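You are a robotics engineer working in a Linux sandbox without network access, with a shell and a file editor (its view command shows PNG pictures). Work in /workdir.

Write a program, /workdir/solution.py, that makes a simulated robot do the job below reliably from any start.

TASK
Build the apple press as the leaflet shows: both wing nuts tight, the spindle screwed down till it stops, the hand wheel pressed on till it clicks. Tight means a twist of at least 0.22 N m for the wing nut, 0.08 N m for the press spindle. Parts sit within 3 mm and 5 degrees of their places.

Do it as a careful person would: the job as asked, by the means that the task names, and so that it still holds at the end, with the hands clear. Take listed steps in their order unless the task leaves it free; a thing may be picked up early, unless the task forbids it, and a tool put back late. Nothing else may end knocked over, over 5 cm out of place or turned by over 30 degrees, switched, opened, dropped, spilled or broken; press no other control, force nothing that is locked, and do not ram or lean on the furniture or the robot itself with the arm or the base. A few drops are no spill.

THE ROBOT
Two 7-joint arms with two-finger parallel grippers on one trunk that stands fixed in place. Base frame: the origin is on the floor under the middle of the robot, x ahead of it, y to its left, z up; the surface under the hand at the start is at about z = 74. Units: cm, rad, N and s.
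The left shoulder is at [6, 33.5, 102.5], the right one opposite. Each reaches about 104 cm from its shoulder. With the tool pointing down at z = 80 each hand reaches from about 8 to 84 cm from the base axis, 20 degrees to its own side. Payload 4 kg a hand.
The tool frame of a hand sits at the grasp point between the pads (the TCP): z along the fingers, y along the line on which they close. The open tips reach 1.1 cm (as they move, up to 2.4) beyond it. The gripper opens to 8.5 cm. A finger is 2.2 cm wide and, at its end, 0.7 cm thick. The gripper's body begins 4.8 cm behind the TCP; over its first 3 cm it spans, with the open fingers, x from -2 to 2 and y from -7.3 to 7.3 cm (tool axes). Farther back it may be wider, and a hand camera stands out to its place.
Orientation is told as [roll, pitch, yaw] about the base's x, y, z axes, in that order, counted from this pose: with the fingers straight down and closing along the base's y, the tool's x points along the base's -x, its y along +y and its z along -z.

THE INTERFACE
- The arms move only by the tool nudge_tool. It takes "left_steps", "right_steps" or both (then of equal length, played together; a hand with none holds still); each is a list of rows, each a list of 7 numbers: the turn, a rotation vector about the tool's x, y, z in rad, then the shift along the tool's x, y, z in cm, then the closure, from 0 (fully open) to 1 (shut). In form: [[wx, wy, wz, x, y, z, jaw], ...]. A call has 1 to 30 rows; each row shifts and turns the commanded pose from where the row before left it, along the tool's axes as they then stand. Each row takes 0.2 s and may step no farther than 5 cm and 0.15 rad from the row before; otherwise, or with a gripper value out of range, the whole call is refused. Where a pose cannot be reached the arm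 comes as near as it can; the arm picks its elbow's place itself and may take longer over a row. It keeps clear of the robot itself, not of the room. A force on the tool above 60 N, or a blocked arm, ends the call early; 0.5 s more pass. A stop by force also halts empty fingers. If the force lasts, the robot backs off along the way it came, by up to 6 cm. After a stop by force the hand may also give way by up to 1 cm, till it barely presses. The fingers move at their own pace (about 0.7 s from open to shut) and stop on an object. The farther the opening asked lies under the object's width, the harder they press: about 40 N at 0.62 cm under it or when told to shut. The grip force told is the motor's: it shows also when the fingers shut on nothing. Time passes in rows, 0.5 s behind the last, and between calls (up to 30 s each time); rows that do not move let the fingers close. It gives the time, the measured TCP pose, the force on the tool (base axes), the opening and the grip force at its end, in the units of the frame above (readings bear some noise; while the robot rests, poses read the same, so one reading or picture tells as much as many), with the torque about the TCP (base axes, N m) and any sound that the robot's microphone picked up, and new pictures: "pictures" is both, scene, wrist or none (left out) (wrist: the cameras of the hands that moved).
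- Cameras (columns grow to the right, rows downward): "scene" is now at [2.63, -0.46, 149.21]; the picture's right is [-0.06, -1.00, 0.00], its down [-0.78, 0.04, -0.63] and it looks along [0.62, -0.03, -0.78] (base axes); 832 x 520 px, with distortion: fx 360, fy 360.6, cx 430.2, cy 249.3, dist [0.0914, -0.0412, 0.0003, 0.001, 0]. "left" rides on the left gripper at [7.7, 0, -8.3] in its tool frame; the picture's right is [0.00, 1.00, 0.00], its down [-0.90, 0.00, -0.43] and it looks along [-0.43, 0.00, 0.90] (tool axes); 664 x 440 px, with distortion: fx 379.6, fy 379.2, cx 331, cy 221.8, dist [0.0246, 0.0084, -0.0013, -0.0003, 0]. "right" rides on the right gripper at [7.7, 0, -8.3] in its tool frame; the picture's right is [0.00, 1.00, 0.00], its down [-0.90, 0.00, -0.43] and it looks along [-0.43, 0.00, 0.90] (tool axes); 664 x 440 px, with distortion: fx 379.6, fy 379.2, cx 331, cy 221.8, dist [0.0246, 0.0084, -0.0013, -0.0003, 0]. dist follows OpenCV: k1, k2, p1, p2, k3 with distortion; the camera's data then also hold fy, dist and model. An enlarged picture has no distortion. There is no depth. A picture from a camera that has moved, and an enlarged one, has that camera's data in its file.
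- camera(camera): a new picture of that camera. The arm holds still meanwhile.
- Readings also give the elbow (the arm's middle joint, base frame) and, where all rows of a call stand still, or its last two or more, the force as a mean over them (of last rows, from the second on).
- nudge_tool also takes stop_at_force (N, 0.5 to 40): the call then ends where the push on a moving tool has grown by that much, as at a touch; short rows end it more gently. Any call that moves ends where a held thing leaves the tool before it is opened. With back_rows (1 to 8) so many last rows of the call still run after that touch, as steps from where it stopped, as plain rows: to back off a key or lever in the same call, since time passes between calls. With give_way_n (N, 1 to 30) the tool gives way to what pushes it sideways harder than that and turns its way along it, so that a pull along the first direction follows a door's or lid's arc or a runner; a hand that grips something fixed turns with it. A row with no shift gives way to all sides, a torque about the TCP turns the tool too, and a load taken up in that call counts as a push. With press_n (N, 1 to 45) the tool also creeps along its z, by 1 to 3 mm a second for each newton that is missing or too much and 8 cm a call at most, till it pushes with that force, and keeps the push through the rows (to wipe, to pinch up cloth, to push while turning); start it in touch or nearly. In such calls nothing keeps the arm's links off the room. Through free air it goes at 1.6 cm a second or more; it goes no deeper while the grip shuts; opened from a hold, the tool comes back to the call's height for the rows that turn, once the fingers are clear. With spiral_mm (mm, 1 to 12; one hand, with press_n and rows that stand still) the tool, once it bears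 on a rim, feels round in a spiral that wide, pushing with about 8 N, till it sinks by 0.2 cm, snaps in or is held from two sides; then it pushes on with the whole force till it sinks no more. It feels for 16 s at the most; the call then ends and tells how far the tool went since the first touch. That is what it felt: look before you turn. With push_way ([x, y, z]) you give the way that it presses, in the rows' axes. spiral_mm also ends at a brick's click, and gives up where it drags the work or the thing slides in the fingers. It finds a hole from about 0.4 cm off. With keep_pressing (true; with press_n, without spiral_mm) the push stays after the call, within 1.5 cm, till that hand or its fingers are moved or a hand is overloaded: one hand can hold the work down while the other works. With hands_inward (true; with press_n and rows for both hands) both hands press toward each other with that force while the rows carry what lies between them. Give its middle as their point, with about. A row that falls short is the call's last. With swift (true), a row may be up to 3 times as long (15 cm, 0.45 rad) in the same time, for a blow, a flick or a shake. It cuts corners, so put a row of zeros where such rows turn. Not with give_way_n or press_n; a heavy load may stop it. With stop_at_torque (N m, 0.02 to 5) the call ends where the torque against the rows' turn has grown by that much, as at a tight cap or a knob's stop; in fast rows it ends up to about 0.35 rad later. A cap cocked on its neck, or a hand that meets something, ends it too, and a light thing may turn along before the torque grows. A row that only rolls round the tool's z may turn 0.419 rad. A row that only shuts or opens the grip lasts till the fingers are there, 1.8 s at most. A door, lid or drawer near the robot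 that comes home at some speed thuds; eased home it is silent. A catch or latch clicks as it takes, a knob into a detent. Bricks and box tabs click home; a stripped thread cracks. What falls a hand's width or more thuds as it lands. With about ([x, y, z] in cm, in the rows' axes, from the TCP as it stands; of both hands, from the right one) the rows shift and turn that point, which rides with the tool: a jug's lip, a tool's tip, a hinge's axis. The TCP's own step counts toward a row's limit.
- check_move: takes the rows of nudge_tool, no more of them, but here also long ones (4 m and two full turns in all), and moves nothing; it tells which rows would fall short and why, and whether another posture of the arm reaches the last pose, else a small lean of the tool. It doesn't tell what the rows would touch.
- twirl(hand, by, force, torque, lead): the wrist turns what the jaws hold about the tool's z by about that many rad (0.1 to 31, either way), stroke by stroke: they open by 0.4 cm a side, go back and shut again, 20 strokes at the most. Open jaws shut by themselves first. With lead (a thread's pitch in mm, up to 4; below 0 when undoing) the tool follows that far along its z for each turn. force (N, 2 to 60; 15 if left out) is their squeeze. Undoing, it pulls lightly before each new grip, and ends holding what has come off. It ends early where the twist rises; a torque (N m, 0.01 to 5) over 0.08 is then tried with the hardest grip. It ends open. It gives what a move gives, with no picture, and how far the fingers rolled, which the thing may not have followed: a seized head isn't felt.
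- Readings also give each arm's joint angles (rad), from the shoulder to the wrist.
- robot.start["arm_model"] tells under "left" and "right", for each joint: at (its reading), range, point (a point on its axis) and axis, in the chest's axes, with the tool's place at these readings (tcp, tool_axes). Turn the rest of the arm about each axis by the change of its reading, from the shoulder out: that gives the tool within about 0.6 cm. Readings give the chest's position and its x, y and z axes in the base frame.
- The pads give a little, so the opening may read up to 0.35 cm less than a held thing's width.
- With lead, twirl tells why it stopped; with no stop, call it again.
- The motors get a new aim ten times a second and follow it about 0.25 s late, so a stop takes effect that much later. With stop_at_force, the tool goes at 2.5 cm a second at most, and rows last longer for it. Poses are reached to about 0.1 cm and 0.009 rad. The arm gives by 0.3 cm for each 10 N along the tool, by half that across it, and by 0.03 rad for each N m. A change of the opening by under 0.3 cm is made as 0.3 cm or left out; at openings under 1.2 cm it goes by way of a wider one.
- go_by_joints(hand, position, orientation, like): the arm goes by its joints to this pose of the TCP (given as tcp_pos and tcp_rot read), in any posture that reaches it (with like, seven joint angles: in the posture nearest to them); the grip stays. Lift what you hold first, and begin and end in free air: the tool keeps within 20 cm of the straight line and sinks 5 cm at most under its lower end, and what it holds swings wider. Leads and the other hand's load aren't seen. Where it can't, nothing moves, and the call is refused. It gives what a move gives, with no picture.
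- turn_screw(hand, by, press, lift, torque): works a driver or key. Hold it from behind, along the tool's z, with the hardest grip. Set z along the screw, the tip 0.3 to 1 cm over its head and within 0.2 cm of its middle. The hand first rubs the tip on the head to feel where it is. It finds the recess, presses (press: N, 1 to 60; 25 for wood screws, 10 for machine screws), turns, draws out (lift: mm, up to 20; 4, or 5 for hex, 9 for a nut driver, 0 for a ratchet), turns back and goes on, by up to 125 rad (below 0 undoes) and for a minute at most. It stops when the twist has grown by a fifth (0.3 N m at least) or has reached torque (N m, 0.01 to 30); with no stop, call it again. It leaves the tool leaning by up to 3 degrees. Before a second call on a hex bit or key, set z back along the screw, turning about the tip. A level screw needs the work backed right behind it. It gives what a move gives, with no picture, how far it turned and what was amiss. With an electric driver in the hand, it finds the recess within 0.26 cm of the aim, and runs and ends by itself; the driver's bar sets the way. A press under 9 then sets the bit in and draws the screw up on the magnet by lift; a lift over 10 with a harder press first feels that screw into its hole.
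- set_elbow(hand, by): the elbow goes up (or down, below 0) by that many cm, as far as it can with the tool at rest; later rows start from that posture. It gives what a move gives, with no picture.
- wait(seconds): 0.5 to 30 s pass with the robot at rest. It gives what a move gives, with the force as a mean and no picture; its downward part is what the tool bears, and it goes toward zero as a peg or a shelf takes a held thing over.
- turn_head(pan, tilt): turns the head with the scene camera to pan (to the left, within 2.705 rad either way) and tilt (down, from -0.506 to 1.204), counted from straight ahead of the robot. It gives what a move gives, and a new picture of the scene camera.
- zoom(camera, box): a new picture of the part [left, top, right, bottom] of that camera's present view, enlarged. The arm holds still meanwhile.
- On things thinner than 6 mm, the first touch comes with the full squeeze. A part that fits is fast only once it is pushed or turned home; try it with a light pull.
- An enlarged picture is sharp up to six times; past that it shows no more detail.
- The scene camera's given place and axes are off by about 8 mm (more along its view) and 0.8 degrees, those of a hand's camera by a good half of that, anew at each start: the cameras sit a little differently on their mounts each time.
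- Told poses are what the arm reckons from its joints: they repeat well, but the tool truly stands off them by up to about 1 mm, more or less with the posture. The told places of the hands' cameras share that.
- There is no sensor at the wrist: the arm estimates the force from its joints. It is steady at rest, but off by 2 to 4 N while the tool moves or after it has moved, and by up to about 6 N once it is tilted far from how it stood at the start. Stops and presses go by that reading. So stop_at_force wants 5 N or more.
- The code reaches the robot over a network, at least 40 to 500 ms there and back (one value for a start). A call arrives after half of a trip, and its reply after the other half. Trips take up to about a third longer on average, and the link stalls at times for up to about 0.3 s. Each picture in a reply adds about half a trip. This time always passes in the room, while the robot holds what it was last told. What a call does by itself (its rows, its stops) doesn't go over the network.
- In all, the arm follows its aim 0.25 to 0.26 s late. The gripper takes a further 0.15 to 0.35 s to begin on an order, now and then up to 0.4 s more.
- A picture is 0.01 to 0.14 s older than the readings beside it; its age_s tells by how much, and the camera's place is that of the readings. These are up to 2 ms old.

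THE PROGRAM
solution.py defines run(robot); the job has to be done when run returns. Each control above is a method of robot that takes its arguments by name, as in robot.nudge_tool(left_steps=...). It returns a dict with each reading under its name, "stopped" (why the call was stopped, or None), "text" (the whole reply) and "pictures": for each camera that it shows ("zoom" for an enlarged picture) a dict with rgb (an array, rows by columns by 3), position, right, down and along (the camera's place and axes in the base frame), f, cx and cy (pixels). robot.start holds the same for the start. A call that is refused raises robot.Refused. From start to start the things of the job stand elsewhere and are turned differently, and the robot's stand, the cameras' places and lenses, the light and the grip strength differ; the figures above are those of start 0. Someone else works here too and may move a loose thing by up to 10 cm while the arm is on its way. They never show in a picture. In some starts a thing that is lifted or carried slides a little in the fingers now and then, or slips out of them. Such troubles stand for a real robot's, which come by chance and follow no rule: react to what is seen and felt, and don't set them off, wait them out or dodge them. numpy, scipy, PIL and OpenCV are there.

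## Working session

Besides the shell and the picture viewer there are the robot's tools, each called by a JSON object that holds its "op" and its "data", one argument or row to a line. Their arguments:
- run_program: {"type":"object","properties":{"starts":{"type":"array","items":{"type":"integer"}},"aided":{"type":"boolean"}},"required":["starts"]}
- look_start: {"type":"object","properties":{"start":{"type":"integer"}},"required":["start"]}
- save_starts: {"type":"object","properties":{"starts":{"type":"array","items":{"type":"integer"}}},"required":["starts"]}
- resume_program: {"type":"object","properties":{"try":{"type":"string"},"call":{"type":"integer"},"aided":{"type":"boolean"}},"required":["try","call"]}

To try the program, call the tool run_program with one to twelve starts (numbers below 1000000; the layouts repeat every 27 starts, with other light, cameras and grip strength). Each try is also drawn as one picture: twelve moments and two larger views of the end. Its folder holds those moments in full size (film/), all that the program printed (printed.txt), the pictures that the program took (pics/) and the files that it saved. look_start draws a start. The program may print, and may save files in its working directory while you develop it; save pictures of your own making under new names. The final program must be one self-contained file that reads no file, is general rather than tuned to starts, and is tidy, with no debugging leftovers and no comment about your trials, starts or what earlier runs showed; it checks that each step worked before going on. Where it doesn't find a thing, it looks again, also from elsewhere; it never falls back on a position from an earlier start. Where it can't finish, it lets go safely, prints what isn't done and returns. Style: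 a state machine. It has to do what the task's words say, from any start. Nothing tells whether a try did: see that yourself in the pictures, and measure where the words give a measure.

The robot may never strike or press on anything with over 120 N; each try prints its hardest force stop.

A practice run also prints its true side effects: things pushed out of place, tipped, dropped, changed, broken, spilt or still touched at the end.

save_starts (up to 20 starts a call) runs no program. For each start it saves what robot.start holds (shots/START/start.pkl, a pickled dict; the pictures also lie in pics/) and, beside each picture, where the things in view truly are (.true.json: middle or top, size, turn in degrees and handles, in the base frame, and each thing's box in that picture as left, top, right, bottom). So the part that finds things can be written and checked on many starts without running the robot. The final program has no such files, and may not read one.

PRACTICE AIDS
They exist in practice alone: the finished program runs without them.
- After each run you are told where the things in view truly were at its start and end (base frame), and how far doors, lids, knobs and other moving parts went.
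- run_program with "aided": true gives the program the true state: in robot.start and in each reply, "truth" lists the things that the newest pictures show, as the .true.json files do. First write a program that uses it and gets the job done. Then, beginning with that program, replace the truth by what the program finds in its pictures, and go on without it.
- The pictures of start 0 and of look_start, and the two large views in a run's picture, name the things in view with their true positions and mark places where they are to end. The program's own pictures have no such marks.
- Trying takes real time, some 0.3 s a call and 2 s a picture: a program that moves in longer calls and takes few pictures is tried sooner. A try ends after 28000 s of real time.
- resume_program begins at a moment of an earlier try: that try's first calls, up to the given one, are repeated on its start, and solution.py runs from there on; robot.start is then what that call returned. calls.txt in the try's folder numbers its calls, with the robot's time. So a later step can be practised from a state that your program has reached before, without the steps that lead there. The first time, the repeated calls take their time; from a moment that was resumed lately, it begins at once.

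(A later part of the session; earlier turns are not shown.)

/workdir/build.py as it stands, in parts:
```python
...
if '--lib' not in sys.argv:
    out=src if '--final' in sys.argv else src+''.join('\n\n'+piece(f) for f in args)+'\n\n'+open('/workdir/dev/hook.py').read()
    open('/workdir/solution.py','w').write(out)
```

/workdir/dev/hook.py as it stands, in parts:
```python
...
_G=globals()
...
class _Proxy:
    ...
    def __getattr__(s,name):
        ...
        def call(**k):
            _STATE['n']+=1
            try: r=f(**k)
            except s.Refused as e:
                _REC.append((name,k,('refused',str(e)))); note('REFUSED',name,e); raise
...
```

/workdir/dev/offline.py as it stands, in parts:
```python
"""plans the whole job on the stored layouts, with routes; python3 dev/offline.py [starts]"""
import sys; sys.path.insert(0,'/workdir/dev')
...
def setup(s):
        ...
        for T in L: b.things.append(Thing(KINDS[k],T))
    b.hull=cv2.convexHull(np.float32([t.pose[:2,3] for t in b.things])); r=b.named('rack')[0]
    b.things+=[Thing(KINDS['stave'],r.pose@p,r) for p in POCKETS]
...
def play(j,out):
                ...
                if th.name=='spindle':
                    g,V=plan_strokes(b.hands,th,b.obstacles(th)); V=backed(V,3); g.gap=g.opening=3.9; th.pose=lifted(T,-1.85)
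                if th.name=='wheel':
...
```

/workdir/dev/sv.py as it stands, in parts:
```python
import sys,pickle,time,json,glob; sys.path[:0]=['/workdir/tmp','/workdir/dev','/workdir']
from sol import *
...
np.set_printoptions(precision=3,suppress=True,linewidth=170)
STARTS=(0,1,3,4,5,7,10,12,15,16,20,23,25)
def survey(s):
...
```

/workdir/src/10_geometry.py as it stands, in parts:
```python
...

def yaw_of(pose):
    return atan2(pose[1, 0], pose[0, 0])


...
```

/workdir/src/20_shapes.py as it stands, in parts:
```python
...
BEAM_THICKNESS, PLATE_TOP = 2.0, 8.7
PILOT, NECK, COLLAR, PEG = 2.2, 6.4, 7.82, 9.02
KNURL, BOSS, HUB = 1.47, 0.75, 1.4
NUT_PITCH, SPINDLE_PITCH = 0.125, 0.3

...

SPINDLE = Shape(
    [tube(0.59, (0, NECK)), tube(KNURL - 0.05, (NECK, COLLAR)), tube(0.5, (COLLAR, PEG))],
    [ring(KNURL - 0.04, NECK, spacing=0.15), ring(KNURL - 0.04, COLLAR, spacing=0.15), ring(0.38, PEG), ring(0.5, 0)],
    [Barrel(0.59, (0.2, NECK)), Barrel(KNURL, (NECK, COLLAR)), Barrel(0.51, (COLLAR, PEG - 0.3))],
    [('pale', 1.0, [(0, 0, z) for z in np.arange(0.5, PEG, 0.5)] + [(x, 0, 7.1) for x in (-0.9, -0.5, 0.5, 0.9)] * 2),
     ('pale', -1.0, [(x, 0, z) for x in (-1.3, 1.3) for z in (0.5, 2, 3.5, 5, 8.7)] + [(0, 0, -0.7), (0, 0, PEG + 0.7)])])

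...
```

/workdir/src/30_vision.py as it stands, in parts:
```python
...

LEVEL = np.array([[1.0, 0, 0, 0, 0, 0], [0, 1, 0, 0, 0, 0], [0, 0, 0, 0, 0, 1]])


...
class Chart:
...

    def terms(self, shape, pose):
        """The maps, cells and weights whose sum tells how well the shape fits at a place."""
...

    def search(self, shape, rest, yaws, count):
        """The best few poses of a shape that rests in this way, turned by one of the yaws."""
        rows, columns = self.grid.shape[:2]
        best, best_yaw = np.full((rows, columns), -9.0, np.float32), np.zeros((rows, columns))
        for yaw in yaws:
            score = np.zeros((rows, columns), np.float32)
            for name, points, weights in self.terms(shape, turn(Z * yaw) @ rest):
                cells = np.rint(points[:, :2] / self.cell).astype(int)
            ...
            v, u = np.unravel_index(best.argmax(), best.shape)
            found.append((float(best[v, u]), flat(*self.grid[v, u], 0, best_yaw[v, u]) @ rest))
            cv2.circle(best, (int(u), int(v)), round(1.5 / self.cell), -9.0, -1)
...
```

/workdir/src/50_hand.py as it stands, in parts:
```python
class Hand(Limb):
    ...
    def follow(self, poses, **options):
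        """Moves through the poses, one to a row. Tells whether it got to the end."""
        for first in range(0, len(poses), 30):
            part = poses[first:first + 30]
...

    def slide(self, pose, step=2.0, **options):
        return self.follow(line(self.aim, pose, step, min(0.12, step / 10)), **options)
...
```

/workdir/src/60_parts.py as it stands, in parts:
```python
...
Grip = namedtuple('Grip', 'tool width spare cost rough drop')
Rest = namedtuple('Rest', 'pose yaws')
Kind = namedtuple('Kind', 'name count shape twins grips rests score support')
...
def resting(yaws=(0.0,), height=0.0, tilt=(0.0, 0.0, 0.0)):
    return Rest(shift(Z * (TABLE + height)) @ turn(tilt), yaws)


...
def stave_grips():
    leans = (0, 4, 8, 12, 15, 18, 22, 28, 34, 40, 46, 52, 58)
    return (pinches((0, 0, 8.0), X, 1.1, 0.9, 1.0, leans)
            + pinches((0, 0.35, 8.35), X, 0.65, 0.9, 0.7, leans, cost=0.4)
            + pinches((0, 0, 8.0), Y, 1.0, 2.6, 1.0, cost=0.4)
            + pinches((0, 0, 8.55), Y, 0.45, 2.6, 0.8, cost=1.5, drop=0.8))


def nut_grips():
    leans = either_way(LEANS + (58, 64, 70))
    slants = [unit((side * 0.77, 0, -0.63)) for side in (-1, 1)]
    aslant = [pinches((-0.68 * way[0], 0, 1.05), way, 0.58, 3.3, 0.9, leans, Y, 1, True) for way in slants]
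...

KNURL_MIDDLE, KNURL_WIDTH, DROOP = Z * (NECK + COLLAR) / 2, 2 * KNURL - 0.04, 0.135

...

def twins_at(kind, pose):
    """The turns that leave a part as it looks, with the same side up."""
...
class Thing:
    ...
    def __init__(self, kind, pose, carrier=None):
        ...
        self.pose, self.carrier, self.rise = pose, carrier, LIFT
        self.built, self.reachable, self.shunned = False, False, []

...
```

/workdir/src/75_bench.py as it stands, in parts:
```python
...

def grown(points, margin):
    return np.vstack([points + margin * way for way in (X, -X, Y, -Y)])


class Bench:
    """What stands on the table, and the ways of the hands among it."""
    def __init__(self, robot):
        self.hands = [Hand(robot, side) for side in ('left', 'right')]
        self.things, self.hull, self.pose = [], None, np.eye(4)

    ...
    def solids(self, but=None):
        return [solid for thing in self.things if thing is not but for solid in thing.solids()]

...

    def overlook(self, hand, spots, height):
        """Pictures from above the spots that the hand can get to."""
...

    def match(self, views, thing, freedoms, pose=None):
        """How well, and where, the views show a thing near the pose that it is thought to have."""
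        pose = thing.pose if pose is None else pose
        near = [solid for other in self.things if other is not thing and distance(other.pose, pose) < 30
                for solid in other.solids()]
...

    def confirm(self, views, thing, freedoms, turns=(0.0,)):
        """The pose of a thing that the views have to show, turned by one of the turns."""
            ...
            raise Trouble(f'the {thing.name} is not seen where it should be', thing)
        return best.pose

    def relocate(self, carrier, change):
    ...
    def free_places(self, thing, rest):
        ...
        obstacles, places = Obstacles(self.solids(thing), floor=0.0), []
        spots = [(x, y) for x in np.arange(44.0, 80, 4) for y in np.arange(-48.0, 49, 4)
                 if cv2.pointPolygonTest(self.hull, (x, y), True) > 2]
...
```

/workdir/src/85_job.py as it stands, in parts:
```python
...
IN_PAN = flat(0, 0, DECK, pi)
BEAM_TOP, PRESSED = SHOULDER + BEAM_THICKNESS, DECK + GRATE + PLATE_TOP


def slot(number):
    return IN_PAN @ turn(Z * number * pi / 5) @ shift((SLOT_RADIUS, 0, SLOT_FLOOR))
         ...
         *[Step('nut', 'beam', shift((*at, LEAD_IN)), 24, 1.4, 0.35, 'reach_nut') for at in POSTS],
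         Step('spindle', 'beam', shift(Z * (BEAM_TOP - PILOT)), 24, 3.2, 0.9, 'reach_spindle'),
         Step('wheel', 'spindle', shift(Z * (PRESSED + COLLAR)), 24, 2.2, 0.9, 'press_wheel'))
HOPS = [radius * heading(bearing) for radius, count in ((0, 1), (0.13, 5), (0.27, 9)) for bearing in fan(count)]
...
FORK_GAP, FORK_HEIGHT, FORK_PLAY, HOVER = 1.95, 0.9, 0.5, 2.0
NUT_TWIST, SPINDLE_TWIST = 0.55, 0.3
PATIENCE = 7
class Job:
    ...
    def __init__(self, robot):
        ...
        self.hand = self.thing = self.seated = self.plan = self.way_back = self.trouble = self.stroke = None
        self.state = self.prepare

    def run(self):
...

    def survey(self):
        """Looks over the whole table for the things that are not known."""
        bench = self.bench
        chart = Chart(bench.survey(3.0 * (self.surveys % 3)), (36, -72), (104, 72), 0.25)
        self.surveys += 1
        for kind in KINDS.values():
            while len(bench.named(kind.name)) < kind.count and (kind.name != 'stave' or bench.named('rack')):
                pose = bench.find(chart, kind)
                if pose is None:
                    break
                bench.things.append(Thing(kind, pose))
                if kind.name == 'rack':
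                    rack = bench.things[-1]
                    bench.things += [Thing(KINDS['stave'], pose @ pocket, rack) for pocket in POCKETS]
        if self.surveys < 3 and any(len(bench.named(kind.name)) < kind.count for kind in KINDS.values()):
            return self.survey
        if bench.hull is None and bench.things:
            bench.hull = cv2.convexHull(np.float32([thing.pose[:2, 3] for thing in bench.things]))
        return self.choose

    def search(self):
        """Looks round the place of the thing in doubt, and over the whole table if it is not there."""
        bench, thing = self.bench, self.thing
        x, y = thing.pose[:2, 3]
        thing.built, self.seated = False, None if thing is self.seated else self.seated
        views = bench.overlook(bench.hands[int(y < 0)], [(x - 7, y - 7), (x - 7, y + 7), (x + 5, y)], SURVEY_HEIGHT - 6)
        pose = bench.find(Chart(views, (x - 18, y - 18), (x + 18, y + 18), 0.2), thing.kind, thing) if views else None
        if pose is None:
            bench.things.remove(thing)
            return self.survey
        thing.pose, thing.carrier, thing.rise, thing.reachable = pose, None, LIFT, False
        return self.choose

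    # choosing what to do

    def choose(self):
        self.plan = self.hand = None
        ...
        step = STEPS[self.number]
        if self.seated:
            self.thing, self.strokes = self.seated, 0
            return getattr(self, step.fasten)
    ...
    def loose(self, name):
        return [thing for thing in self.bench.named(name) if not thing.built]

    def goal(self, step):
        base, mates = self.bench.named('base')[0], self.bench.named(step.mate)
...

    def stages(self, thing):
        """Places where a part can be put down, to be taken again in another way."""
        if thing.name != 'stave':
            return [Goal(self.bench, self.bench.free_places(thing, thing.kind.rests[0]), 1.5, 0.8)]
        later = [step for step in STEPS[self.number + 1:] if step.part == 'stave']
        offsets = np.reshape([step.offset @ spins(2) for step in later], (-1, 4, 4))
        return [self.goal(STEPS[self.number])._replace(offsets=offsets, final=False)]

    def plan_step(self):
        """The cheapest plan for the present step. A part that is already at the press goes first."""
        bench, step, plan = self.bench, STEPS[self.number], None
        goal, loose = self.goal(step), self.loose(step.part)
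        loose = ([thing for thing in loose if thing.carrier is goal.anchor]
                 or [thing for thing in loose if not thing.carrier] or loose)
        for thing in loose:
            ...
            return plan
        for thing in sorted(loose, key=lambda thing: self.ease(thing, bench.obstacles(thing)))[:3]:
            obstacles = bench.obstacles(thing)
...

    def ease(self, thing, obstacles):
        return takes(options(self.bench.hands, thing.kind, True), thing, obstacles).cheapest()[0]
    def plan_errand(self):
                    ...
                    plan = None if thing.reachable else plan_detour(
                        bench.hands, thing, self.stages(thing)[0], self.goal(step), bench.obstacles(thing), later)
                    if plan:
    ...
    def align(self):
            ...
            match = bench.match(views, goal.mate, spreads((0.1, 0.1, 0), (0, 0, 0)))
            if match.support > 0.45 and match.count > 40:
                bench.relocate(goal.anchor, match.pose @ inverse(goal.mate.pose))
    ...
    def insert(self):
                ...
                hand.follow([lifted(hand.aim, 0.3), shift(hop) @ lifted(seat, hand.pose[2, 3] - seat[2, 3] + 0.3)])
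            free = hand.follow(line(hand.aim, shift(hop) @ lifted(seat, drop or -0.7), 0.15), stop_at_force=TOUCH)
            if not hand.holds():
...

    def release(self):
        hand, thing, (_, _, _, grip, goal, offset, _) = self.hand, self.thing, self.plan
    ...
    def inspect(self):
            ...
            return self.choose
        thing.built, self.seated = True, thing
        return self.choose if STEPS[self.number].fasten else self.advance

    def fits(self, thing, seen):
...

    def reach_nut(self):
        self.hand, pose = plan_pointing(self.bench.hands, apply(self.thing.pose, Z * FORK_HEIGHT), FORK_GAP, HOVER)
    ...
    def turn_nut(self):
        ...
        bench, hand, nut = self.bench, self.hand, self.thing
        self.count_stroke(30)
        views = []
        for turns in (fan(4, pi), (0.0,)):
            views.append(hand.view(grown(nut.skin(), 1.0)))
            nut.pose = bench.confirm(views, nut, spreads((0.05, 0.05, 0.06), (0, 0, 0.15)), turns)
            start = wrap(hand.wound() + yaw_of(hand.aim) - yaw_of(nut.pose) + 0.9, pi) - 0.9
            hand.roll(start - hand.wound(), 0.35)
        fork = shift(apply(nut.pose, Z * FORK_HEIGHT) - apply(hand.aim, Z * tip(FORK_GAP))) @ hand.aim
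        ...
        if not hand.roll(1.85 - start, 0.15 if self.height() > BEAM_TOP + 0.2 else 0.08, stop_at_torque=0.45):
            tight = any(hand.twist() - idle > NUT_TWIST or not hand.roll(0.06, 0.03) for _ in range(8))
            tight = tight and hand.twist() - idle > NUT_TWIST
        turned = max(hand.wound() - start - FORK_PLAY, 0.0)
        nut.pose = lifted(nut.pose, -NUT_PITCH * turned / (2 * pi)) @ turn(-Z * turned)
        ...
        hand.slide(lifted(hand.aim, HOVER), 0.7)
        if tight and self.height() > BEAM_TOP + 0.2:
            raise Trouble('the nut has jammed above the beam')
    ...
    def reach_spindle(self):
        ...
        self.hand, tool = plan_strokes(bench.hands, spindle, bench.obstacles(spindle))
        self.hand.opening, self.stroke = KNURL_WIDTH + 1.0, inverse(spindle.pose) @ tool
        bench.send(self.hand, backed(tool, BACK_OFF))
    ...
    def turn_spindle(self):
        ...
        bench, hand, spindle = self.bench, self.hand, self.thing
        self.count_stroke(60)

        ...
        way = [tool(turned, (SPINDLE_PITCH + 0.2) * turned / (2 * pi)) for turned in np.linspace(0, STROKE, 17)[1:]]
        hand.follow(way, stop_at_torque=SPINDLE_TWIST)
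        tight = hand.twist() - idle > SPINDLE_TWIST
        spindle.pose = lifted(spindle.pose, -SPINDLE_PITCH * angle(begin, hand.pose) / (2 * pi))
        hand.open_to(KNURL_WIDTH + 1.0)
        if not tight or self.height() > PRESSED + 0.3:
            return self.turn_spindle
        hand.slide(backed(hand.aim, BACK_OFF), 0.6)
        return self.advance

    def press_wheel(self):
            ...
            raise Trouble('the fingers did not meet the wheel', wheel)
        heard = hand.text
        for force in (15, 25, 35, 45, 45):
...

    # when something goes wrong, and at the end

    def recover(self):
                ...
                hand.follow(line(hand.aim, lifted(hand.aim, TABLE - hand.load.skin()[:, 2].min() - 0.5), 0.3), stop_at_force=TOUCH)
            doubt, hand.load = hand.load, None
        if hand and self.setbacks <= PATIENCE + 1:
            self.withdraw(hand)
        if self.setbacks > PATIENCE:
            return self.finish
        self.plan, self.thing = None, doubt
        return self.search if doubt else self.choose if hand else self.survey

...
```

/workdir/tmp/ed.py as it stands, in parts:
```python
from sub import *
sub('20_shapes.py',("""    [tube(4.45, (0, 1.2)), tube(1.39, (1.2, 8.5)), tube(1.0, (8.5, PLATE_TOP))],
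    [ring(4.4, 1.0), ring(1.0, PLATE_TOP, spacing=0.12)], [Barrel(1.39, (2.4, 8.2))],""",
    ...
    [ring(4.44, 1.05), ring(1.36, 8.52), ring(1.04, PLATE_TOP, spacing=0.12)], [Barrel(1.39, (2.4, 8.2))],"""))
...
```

```bash
cd /workdir/tmp && python3 - <<'E'
from sub import *
# ---- shapes
sub('20_shapes.py',('PILOT, NECK, COLLAR, PEG = 2.2, 6.4, 7.82, 9.02','NECK, COLLAR, PEG = 6.49, 7.91, 9.11\nENTERED, SCREWED, WHEEL_TRAVEL = 17.6, 16.52, 0.4'),
 ('KNURL, BOSS, HUB = 1.47, 0.75, 1.4\nNUT_PITCH, SPINDLE_PITCH = 0.125, 0.3','KNURL, BOSS, HUB = 1.45, 0.75, 1.4\nNUT_PITCH, SPINDLE_PITCH = 0.125, 0.175'))
cut('20_shapes.py','SPINDLE = Shape(',"    [('pale', 1.0, [(0, 0, z)",'''SPINDLE = Shape(
    [tube(0.57, (0, NECK)), tube(KNURL - 0.04, (NECK, COLLAR)), tube(0.48, (COLLAR, PEG))],
    [ring(KNURL - 0.04, NECK, spacing=0.15), ring(KNURL - 0.04, COLLAR, spacing=0.15), ring(0.38, PEG), ring(0.56, 0)],
    [Barrel(0.56, (0.2, 2.4)), Barrel(0.6, (2.8, NECK)), Barrel(KNURL, (NECK, COLLAR)),
     Barrel(0.52, (COLLAR, PEG - 0.3))],
''')
# ---- vision: marks for any rest
cut('30_vision.py','    def terms(self','        rows, columns = self.grid','''    @staticmethod
    def terms(shape, pose, marks):
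        """The maps, cells and weights whose sum tells how well the shape fits at a place."""
        edges = moved(shape.outline(apply(inverse(pose), SKY)), pose)
        edges = edges[(np.abs(edges[:, 5]) < 0.9) & ~hidden(shape.placed(pose), edges[:, :3], SKY)]
        edges = edges[::ceil(len(edges) / 160)]
        weights = -doubled(unit(edges[:, 3:5])) / len(edges)
        terms = [('cos', edges[:, :3], weights[:, 0]), ('sin', edges[:, :3], weights[:, 1])]
        return terms + [(tint, apply(pose, spots), np.full(len(spots), weight / len(spots)))
                        for tint, weight, spots in marks]

    def search(self, shape, rest, count):
        """The best few poses of a shape that rests in this way."""
''')
sub('30_vision.py',('for yaw in yaws:','for yaw in rest.yaws:'),('self.terms(shape, turn(Z * yaw) @ rest)','self.terms(shape, turn(Z * yaw) @ rest.pose, rest.marks or shape.marks)'),
 ('best_yaw[v, u]) @ rest))','best_yaw[v, u]) @ rest.pose))'),
 ('''LEVEL = np.array([[1.0, 0, 0, 0, 0, 0], [0, 1, 0, 0, 0, 0], [0, 0, 0, 0, 0, 1]])
''','''SKY = np.array([0.0, 0.0, 900.0])
'''))
sub('dev/sv.py',('STARTS=(','LEVEL=np.eye(6)[[0,1,5]]\nSTARTS=('))
# ---- hand
cut('50_hand.py','        for first in range(0, len(poses), 30):','    def slide(','''        for end in range((len(poses) - 1) % 30 + 1, len(poses) + 1, 30):
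            part = poses[max(end - 30, 0):end]
            reply = self.robot.nudge_tool(**{f'{self.side}_steps': self.rows(part)}, **options)
            self.read(reply)
            lost = bool(reply['stopped']) or distance(self.pose, part[-1]) > 1.2 or angle(self.pose, part[-1]) > 0.08
            self.settled = 1 if lost or 'press_n' in options else min(self.settled + 1, 4)
            self.aim = blend(part[-1], self.pose, 0 if options and self.settled > 1 else 1 / self.settled)
            if lost:
                return False
        return True

''')
# ---- parts
sub('60_parts.py',("'pose yaws')","'pose yaws marks')"),
('''    return Rest(shift(Z * (TABLE + height)) @ turn(tilt), yaws)
''','''    return Rest(shift(Z * (TABLE + height)) @ turn(tilt), yaws, None)


def fallen(shape, tint, yaws, tilt, levels=(0.0,)):
    """Rests of a tilted shape on several levels, with spots on it and beside it as seen from above."""
    pose = turn(tilt)
    solids, skin = shape.placed(pose), apply(pose, shape.skin)
    top = skin[~hidden(solids, skin, SKY)]
    beside = grown(top, 0.7)
    beside = beside[~hidden(solids, grown(beside, 0.3) - 20 * Z, SKY).reshape(4, -1).any(0)]
    inner = top[hidden(solids, grown(top, 0.2) - 20 * Z, SKY).reshape(4, -1).all(0)]
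    marks = [(tint, weight, apply(inverse(pose), spots[::ceil(len(spots) / 30)]))
             for weight, spots in ((1.0, inner if len(inner) > 5 else top), (-1.0, beside))]
    return [Rest(shift(Z * (TABLE + level - skin[:, 2].min())) @ pose, yaws, marks) for level in levels]
'''),
('''    return (pinches((0, 0, 8.0), X, 1.1''','''    lying = [-lean for lean in range(22, 71, 6)]
    return (pinches((0, 0, 8.0), X, 1.1'''),
('''cost=1.5, drop=0.8))''','''cost=1.5, drop=0.8)
            + pinches((0, 0, 8.1), Y, 0.3, 2.6, 1.0, lying, X, cost=1.0)
            + pinches((0, 0, 8.6), Y, 0.3, 2.6, 0.8, lying, X, cost=3.0, drop=0.8)
            + pinches((0, -0.5, 8.0), X, 0.8, 0.9, 1.0, lying, -Y, cost=1.0)
            + [grip for z in (2.0, 4.5, 7.0) for closing, up, depth, width in ((Y, X, 0.3, 2.6), (X, -Y, 0.3, 0.9))
               for grip in pinches((0, 0, z), closing, depth, width, 1.0, either_way(LEANS), up, 1.0, True)])'''),
('leans = either_way(LEANS + (58, 64, 70))','leans = range(-72, 73, 4)'))
cut('60_parts.py','KNURL_MIDDLE, KNURL_WIDTH','def twins_at','''KNURL_MIDDLE, KNURL_WIDTH, DROOP = Z * (NECK + COLLAR) / 2, 2 * KNURL, 0.13


def spindle_grips():
    """The knurl is round, so the fingers may also come at it from the side."""
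    leans, up = either_way(LEANS + (58, 64)), apply(turn(X * DROOP), Y)
    grips = pinches((0, 0, 4.2), X, 0.85, 1.18, 1.0, leans, up, 1, True)
    for cant, depth in ((0, 1.05), (0.21, 0.68), (-0.21, 0.68), (0.42, 0.35), (-0.42, 0.35)):
        closing, canted = apply(turn(Z * cant), (X, up))
        grips += pinches(KNURL_MIDDLE, closing, depth, KNURL_WIDTH, 1.0, leans, canted, 4 * abs(cant), abs(cant) > 0.3)
    return grips


def cup_grips():
    return pinches((0, 0, 2.9), X, 1.2, 4.8, 1.4) + pinches((0, 0, 1.2), X, 1.0, 4.6, 1.4, up=-Z, rough=True)


LEVELS = (0.0, 2.2, DECK, DECK + GRATE)
UPRIGHT, ROUND = [resting()], fan(32)
END_FOR_END = turn(X * pi, (0, 0, STAVE_LENGTH / 2))
STAVE_RESTS = [*fallen(STAVE, 'wood', fan(32, pi), -Y * pi / 2, LEVELS), *fallen(STAVE, 'wood', fan(32, pi), -X * pi / 2, LEVELS),
               *[rest for tilt in (1.25, 0.9, 0.5) for rest in fallen(STAVE, 'wood', fan(48), -Y * tilt, (0.0, DECK + 1.5))]]

# A part begins in the first of its rests; the others are those in which it may land.
KINDS = {kind.name: kind for kind in (
    Kind('base', 1, BASE, spins(1), [], [resting(np.arange(-0.32, 0.33, 0.04))], 1.3, 0.3),
    Kind('leaflet', 1, LEAFLET, spins(1), [], [resting(np.arange(-0.51, 0.52, 0.03))], 1.1, 0.3),
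    Kind('rack', 1, RACK, spins(2), [], [resting(fan(52, pi))], 0.6, 0.3),
    Kind('pan', 1, PAN, spins(1), pan_grips(), [resting(fan(60))], 1.5, 0.35),
    Kind('hoop', 1, HOOP, spins(24), pinches((5.385, 0, 1.3), X, 1.05, 1.73, 1.4, either_way(LEANS)), UPRIGHT, 1.0, 0.35),
    Kind('plate', 1, PLATE, spins(24), pinches((0, 0, 7.5), X, 1.1, 2.78, 1.4, LEANS + (58, 64)),
         UPRIGHT + fallen(PLATE, 'wood', fan(48), X * 1.96), 0.9, 0.35),
    Kind('stand', 1, STAND, spins(1), [], UPRIGHT, 1.0, 0.3),
    Kind('beam', 1, BEAM, spins(2), pinches((0, 0, 1.1), X, 0.85, 3.4, 1.4), [resting(fan(62, pi))], 0.7, 0.35),
    Kind('wheel', 1, WHEEL, spins(24), pinches((0, 0, 0.8), X, 0.62, 5.7, 1.2), UPRIGHT, 0.85, 0.35),
    Kind('spindle', 1, SPINDLE, spins(24), spindle_grips(), [resting(fan(62), 0.56, X * (pi / 2 - DROOP))], 1.0, 0.3),
    Kind('cup', 1, CUP, spins(24), cup_grips(),
         UPRIGHT + fallen(CUP, 'pale', ROUND, X * 1.5) + fallen(CUP, 'pale', (0.0,), X * pi), 0.5, 0.35),
    Kind('nut', 2, NUT, spins(2), nut_grips(),
         [resting(ROUND, BOSS, X * pi / 2), *fallen(NUT, 'brass', fan(16, pi), 0 * X)], 0.5, 0.3),
    Kind('stave', 10, STAVE, np.r_[spins(2), END_FOR_END @ spins(2)], stave_grips(), STAVE_RESTS, 0.6, 0.3))}


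''')
sub('60_parts.py',("self.built, self.reachable, self.shunned = False, False, []","self.built, self.lost, self.reachable, self.shunned = False, False, False, []"))
sub('75_bench.py',('''def grown(points, margin):
    return np.vstack([points + margin * way for way in (X, -X, Y, -Y)])


''',''))
sub('10_geometry.py',('def yaw_of(','''def grown(points, margin):
    return np.vstack([points + margin * way for way in (X, -X, Y, -Y)])


def yaw_of('''))
# ---- bench
sub('75_bench.py',("self.things, self.hull, self.pose = [], None, np.eye(4)","self.things, self.decoys, self.hull, self.pose = [], [], None, np.eye(4)"),
 ("if thing is not but for solid","if not but or but not in (thing, thing.carrier)\n                for solid"))
cut('75_bench.py','    def overlook(','    def match(','''    def overlook(self, hand, spots, height=SURVEY_HEIGHT):
        """Pictures from above the spots, or from as near to that as the hand can get."""
        views = []
        hand.opening = FULL_GAP
        for x, y in spots:
            for back, up in itertools.product((0, 8, 16, 24), (0, 6)):
                eye = np.array([x, y, height + up]) - back * unit((x - hand.shoulder[0], y - hand.shoulder[1], 0))
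                pose = hand.looking(eye, (x, y, TABLE))
                if hand.strain(pose)[0] < np.inf and hand.room(pose, FULL_GAP, self.obstacles()) >= 2 and self.route(hand, pose):
                    self.send(hand, pose)
                    views.append(hand.view())
                    break
        return views

    def survey(self, stray):
        """Pictures of the whole table, from places that stray this far from the usual ones."""
        views = []
        for hand in self.hands:
            own = self.overlook(hand, [(x - stray, hand.sign * (y + stray)) for x, y in SURVEY_SPOTS])
            if own and hand.ground is None:
                hand.ground = np.median([view.ground for view in own], 0)
            views += own
        return views

    def find(self, chart, kind, but=None):
        """The pose at which the chart best shows a thing of a kind, away from the things that are known.

        A thing that was known before may have fallen, and lie on others or lean on them.
        """
        rests, sightings = kind.rests if but else kind.rests[:1], [(view, kind.shape) for view in chart.views]
        if but and len(rests) < 4:
            rests = [rest._replace(pose=lifted(rest.pose, level)) for rest in rests for level in LEVELS]
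        freedoms = spreads((0.3, 0.3, 0.3), (0.08, 0.08, 0.1)) if but else spreads((0.3, 0.3, 0), (0, 0, 0.1))
        obstacles = Obstacles(self.solids(but), TABLE - 0.2)
        taken = self.decoys + [other.pose for other in self.named(kind.name) if other is not but]

        def possible(pose, slack):
            return (-slack < obstacles.room(apply(pose, kind.shape.skin), 0.0) < slack + 0.3
                    and all(distance(pose, other) > 1.2 for other in taken))

        found = [entry for rest in rests for entry in chart.search(kind.shape, rest, 5)]
        found = [(score, pose) for score, pose in found if score > kind.score * (0.5 if but else 1) and possible(pose, 0.8)]
        best, least = None, 1.0
        for score, pose in sorted(found, key=lambda entry: -entry[0])[:12 if but else 4]:
            match = fit(sightings, pose, freedoms, (0.4, 0.25, 0.15, 0.1), self.near(pose, but))
            merit = match.support + 0.7 * score / kind.score
            if merit > least and possible(match.pose, 0.25):
                best, least = match.pose, merit
        return best

    def refind(self, chart, thing):
        """Brings a lost thing up to date, if the chart shows it where it was or somewhere else."""
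        turns = fan(4, pi) if thing.built and thing.name == 'nut' else (0.0,)
        matches = [self.match(chart.views, thing, spreads((0.3, 0.3, 0.05), (0, 0, 0.08)), thing.pose @ turn(Z * by)) for by in turns]
        match = max(matches, key=lambda match: match.support)
        stayed = match.support > 0.55 and match.count > 40 and all(distance(match.pose, decoy) > 1.2 for decoy in self.decoys)
        pose = match.pose if stayed else self.find(chart, thing.kind, thing)
        if pose is not None:
            self.relocate(thing, pose @ inverse(thing.pose))
            thing.lost = False
            if not stayed:
                thing.carrier, thing.rise, thing.built, thing.reachable = None, LIFT, False, False

    def near(self, pose, but):
        return [solid for other in self.things if other is not but and distance(other.pose, pose) < 30
                for solid in other.solids()]

''')
cut('75_bench.py','        near = [solid for other in self.things if other is not thing','    def confirm(','''        return locate([(view, thing.shape) for view in views], pose, freedoms, self.near(pose, thing))

''')
cut('75_bench.py','        spots = [(x, y) for x in np.arange(44.0',None,'''        spots = [(x, y) for x in np.arange(44.0, 93, 4) for y in np.arange(-52.0, 53, 4)
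                 if cv2.pointPolygonTest(self.hull, (x, y), True) > 3]
        for spot in sorted(spots, key=lambda spot: hypot(spot[0] - 52, (abs(spot[1]) - 15) / 2)):
            poses = [flat(*spot, 0, yaw) @ rest.pose for yaw in fan(12)]
            places += [pose for pose in poses if obstacles.room(apply(pose, thing.shape.skin), 0.0) >= 1.8]
            if len(places) > 240:
                break
        return np.reshape(places, (-1, 4, 4))
''')
# ---- job
sub('85_job.py',('BEAM_TOP, PRESSED = SHOULDER + BEAM_THICKNESS, DECK + GRATE + PLATE_TOP','BEAM_TOP = SHOULDER + BEAM_THICKNESS'),
 ("shift(Z * (BEAM_TOP - PILOT)), 24, 3.2, 0.9,","shift(Z * ENTERED), 24, 3.6, 0.9,"),
 ("shift(Z * (PRESSED + COLLAR)), 24, 2.2, 0.9,","shift(Z * (SCREWED + COLLAR + WHEEL_TRAVEL)), 24, 1.7, 0.5,"),
 ('SPINDLE_TWIST = 0.55, 0.3','SPINDLE_TWIST = 0.55, 0.35'))
cut('85_job.py','    def survey(self):','    # choosing what to do','''    def survey(self):
        """Looks over the whole table for the things that are not known or lost."""
        bench = self.bench
        chart = Chart(bench.survey(3.0 * (self.surveys % 3)), (36, -72), (104, 72), 0.25)
        self.surveys += 1
        for thing in bench.things:
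            if thing.lost:
                bench.refind(chart, thing)
        for kind in KINDS.values():
            while len(bench.named(kind.name)) < kind.count and kind.name != 'stave':
                pose = bench.find(chart, kind)
                if pose is None:
                    break
                bench.things.append(Thing(kind, pose))
                if kind.name == 'rack':
                    rack = bench.things[-1]
                    bench.things += [Thing(KINDS['stave'], pose @ pocket, rack) for pocket in POCKETS]
        if self.surveys < 3 and any(len(bench.named(kind.name)) < kind.count for kind in KINDS.values()):
            return self.survey
        if bench.hull is None and bench.things:
            bench.hull = cv2.convexHull(np.vstack([thing.skin()[:, :2] for thing in bench.things]).astype(np.float32))
        return self.choose

    def search(self):
        """Looks round the place of the thing in doubt, and over the whole table if it is not there."""
        bench, thing = self.bench, self.thing
        x, y = thing.skin().mean(0)[:2]
        views = bench.overlook(bench.hands[int(y < 0)], [(x - 9, y - 9), (x - 9, y + 9), (x + 7, y + 7), (x + 7, y - 7)])
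        chart = Chart(views, (x - 20, y - 20), (x + 20, y + 20), 0.2)
        for suspect in filter(None, (thing.carrier, thing)):
            suspect.lost = True
            if views:
                bench.refind(chart, suspect)
        return self.survey if thing.lost else self.choose

''')
sub('85_job.py',('''        if self.seated:
            self.thing''','''        if self.seated and self.seated.built and not self.seated.lost:
            self.thing'''),
("if not thing.built]\n\n    def goal","if not thing.built and not thing.lost]\n\n    def goal"))
cut('85_job.py','    def stages(self','    def plan_step(','''    def stages(self, thing):
        """Yields places where a part can be put down, to be taken again in another way."""
        bench = self.bench
        if thing.name == 'stave':
            rack, later = bench.named('rack')[0], [step.offset for step in STEPS[self.number + 1:] if step.part == 'stave']
            for anchor, offsets, mate in ((bench.named('base')[0], later, bench.named('pan')[0]), (rack, POCKETS, rack)):
                free = [offset @ spins(2) for offset in offsets
                        if all(distance(other.pose, anchor.pose @ offset @ twin) > 1
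                               for other in bench.named('stave') for twin in (np.eye(4), END_FOR_END))]
                yield Goal(anchor, np.reshape(free, (-1, 4, 4)), 2.6, 1.15, mate)
        for rest in thing.kind.rests[:2 if thing.name == 'cup' else 1]:
            yield Goal(bench, bench.free_places(thing, rest), 1.5, 0.8)

''')
cut('85_job.py','        for thing in sorted(loose, key=lambda thing: self.ease','    def ease(','''        loose.sort(key=lambda thing: self.ease(thing, bench.obstacles(thing)))
        for thing in loose[:3]:
            obstacles, limit = bench.obstacles(thing), plan.cost if plan else np.inf
            plan = first(plan_detour(bench.hands, thing, stage, goal, obstacles, obstacles, limit)
                         for stage in self.stages(thing)) or plan
        return plan or first(plan_direct(bench.hands, loose[0], stage, bench.obstacles(loose[0]))
                             for stage in self.stages(loose[0]) if len(stage.offsets))

''')
sub('85_job.py',('self.stages(thing)[0]','next(self.stages(thing))'),('def slot(number):','''def first(results):
    return next(filter(None, results), None)


def slot(number):'''),
('match.support > 0.45 and match.count > 40','match.support > 0.55 and match.count > 20'))
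cut('85_job.py','            free = hand.follow(line(hand.aim, shift(hop)','    def release(','''            hand.follow(line(hand.aim, shift(hop) @ lifted(seat, drop or -1.1), 0.15), stop_at_force=TOUCH)
            height = hand.pose[2, 3] - seat[2, 3]
            if not hand.holds():
                raise Trouble(f'the {self.thing.name} has left the fingers')
            if height < -0.8:
                raise Trouble(f'the {self.thing.name} did not touch down')
            if height < self.plan.goal.entry:
                return self.release
        raise Trouble(f'the {self.thing.name} does not go in')

''')
sub('85_job.py',('''        thing.built, self.seated = True, thing
        return self.choose if STEPS[self.number].fasten else self.advance
''','''        thing.built = True
        if not STEPS[self.number].fasten:
            return self.advance
        thing.pose, self.seated = shift(seen[:3, 3] - thing.pose[:3, 3]) @ thing.pose, thing
        return self.choose
'''),
('''    def reach_nut(self):''','''    def comes_tight(self, step, idle, twist):
        """Turns on in small steps, and tells whether the twist at rest grows by as much as asked."""
        for _ in range(10):
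            tight = self.hand.twist() - idle > twist
            self.hand.follow([step @ self.hand.aim])
            if tight:
                return True
        return False

    def reach_nut(self):'''),
('self.count_stroke(30)','self.count_stroke(22)'),('self.count_stroke(60)','self.count_stroke(42)'),
('''        for turns in (fan(4, pi), (0.0,)):
            views.append(hand.view(grown(nut.skin(), 1.0)))
            nut.pose = bench.confirm(views, nut, spreads((0.05, 0.05, 0.06), (0, 0, 0.15)), turns)
''','''        for turns in (fan(4, pi), (0.0,)):
            views.append(hand.view(grown(nut.skin(), 1.0)))
            spread = 0.06 if self.strokes > 1 else 0.15
            nut.pose = bench.confirm(views, nut, spreads((spread, spread, 0.06), (0, 0, 0.15)), turns)
'''),
('''            tight = any(hand.twist() - idle > NUT_TWIST or not hand.roll(0.06, 0.03) for _ in range(8))
            tight = tight and hand.twist() - idle > NUT_TWIST
''','''            tight = self.comes_tight(turn(hand.aim[:3, 2] * 0.05, hand.aim[:3, 3]), idle, NUT_TWIST)
'''),('tight and self.height() > BEAM_TOP + 0.2:','tight and self.height() > BEAM_TOP + 0.3:'),
('''        hand.follow(way, stop_at_torque=SPINDLE_TWIST)
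        tight = hand.twist() - idle > SPINDLE_TWIST
''','''        tight = (not hand.follow(way, stop_at_torque=SPINDLE_TWIST)
                 and self.comes_tight(turn(-Z * 0.03, spindle.pose[:3, 3]), idle, SPINDLE_TWIST))
'''),
('''        if not tight or self.height() > PRESSED + 0.3:
            return self.turn_spindle
        hand.slide(backed(hand.aim, BACK_OFF), 0.6)
        return self.advance
''','''        if not tight:
            return self.turn_spindle
        hand.slide(backed(hand.aim, BACK_OFF), 0.6)
        if self.height() > SCREWED + 0.35:
            raise Trouble('the spindle has jammed above the plate')
        return self.advance
'''),('self.hand.opening, self.stroke = KNURL_WIDTH','self.hand.opening, self.stroke = KNURL_WIDTH'))
cut('85_job.py','        heard = hand.text','    # when something goes wrong','''        loose = hand.pose[2, 3]
        for force in (15, 25, 35, 45, 45):
            hand.follow([hand.aim] * 8, press_n=force, push_way=(-hand.aim[2, :3]).tolist())
            self.clicked = self.clicked or any(sound in hand.text for sound in ('snap', 'click'))
            if self.clicked:
                break
        note('   pressed', hand.pose[2, 3] - loose)
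        hand.slide(pose, 0.5)
        hand.open_to(FULL_GAP / 2)
        wheel.pose = bench.confirm([hand.view(grown(wheel.skin(), 1.0))], wheel, spreads((0.05, 0.05, 0.2), (0, 0, 0)))
        if not self.clicked or self.height() > SCREWED + COLLAR + WHEEL_TRAVEL:
            raise Trouble('the wheel has not gone home')
        return self.advance

''')
sub('85_job.py',('        self.state = self.prepare\n','        self.clicked, self.state = False, self.prepare\n'),
('''            doubt, hand.load = hand.load, None
''','''            doubt, hand.load = hand.load, None
            doubt.pose = lifted(doubt.pose, TABLE - doubt.skin()[:, 2].min())
'''),
('''        self.plan, self.thing = None, doubt
''','''        if doubt and not doubt.seen:
            self.bench.decoys.append(doubt.pose)
        self.plan, self.thing = None, doubt
'''))
sub('60_parts.py',("self.built, self.lost, self.reachable, self.shunned = False, False, False, []","self.built = self.seen = self.lost = self.reachable = False\n        self.shunned = []"))
sub('75_bench.py',("        return best.pose\n","        thing.seen = True\n        return best.pose\n"),
("thing.carrier, thing.rise, thing.built, thing.reachable = None, LIFT, False, False","thing.carrier, thing.rise = None, LIFT\n                thing.built = thing.seen = thing.reachable = False"))
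sub('dev/hook.py',("            _STATE['n']+=1\n","            _STATE['n']+=1\n            if len(_REC)>_G.get('_MOST',1500): raise RuntimeError('too many calls')\n"))
sub('dev/offline.py',("b.hull=cv2.convexHull(np.float32([t.pose[:2,3] for t in b.things]))","b.hull=cv2.convexHull(np.float32(np.vstack([t.skin()[:,:2] for t in b.things])))"),("lifted(T,-1.85)","lifted(T,-1.08)"))
E
cd /workdir && python3 build.py && cat > tmp/t.py <<'E'
import sys; sys.path.insert(0,'/workdir/dev')
from sv import *
import offline as O, sol
F=O.F
for s in [int(a) for a in sys.argv[1:]]:
    t=time.time(); V=survey(s); b=Bench(O.Rb); ch=Chart(V,(36,-72),(104,72),0.25); out=[]
    log=[]; f0=sol.fit
    def f(*a,**k): m=f0(*a,**k); log.append(m); return m
    sol.fit=f
    for kind in KINDS.values():
        for i in range(kind.count if kind.name!='stave' else 0):
            log.clear(); p=b.find(ch,kind)
            if p is None: out.append(kind.name+':NONE'); continue
            b.things.append(Thing(kind,p)); d=min(distance(p,q) for q in F[s][kind.name]); sup=[m.support for m in log if m.pose is p][0]
            out.append('%s %.2f%s'%(kind.name[:2],sup,' OFF %.1f'%d if d>0.25 else ''))
            if kind.name=='rack': b.things+=[Thing(KINDS['stave'],p@q,b.things[-1]) for q in POCKETS]
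    sol.fit=f0
    print(s,' '.join(out),'%.0fs'%(time.time()-t),flush=True)
E
export OMP_NUM_THREADS=1; (timeout 500 python3 tmp/t.py 0 3 5 10 15 20 25 > tmp/o1.txt 2>&1 & timeout 500 python3 tmp/t.py 1 4 7 12 16 23 > tmp/o2.txt 2>&1; wait); cat tmp/o1.txt tmp/o2.txt
```

```text
0 ba 0.63 le 0.76 ra 0.72 pa 0.92 ho 0.86 pl 0.85 st 0.96 be 0.96 wh 0.79 sp 0.47 cu 0.88 nu 0.55 nu 0.52 16s
3 ba 0.61 le 0.55 OFF 0.4 ra 0.85 pa 0.69 ho 0.90 pl 0.94 st 0.92 be 0.80 wh 0.66 sp 0.44 cu 0.56 nu 0.56 nu 0.49 15s
5 ba 0.75 le 0.84 ra 0.71 pa 0.71 ho 0.99 pl 0.86 st 0.85 be 0.92 wh 0.57 sp 0.48 cu 0.62 nu 0.54 nu 0.57 15s
10 ba 0.66 le 0.84 ra 0.73 pa 0.80 ho 0.97 pl 0.79 st 0.94 be 0.86 wh 0.64 sp 0.55 cu 0.76 nu 0.62 nu 0.68 16s
15 ba 0.77 le 0.77 ra 0.73 pa 0.76 ho 0.99 pl 0.83 st 0.95 be 0.94 wh 0.66 sp 0.53 OFF 0.6 cu 0.68 nu 0.70 nu 0.68 16s
20 ba 0.65 le 0.82 OFF 0.9 ra 0.66 pa 0.74 ho 0.75 pl 0.84 st 0.88 be 0.86 wh 0.68 sp 0.44 cu 0.73 nu 0.75 nu 0.81 15s
25 ba 0.72 le 0.86 ra 0.75 pa 0.83 ho 0.89 pl 0.86 st 0.95 be 0.92 wh 0.70 sp 0.53 OFF 0.5 cu 0.74 nu 0.65 nu 0.61 15s
1 ba 0.76 le 0.81 OFF 0.4 ra 0.87 pa 0.69 ho 0.90 pl 0.89 st 0.89 be 0.75 wh 0.68 sp 0.44 OFF 0.8 cu 0.61 nu 0.65 nu 0.71 16s
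4 ba 0.66 le 0.61 ra 0.77 pa 0.72 ho 0.84 pl 0.87 st 0.92 be 0.94 wh 0.70 sp 0.50 OFF 0.9 cu 0.65 nu 0.64 nu 0.63 16s
7 ba 0.67 le 0.81 OFF 0.5 ra 0.69 pa 0.77 ho 0.98 pl 0.88 st 0.91 be 0.91 wh 0.56 sp 0.38 OFF 0.4 cu 0.67 nu 0.79 nu 0.66 16s
12 ba 0.73 le 0.85 ra 0.66 pa 0.76 ho 0.95 pl 0.74 st 0.82 be 0.89 wh 0.72 sp 0.58 OFF 0.4 cu 0.83 nu 0.72 nu 0.70 16s
16 ba 0.65 le 0.56 ra 0.80 pa 0.57 ho 0.93 pl 0.80 st 0.82 be 0.95 wh 0.67 sp 0.41 cu 0.78 nu 0.54 nu 0.56 16s
23 ba 0.65 le 0.83 ra 0.71 pa 0.74 ho 0.96 pl 0.92 st 0.94 be 0.77 wh 0.63 sp 0.47 OFF 0.4 cu 0.61 nu 0.57 nu 0.54 OFF 45.9 16s
```

```bash
cd /workdir && ls && wc -l src/*.py
```

```text
build.py
dev
montage.py
pics
runs
shots
solution.py
src
start0
tmp
  260 src/10_geometry.py
  130 src/20_shapes.py
  243 src/30_vision.py
  162 src/40_arm.py
  118 src/50_hand.py
  147 src/60_parts.py
  152 src/70_plans.py
  216 src/75_bench.py
  452 src/85_job.py
 1880 total
```

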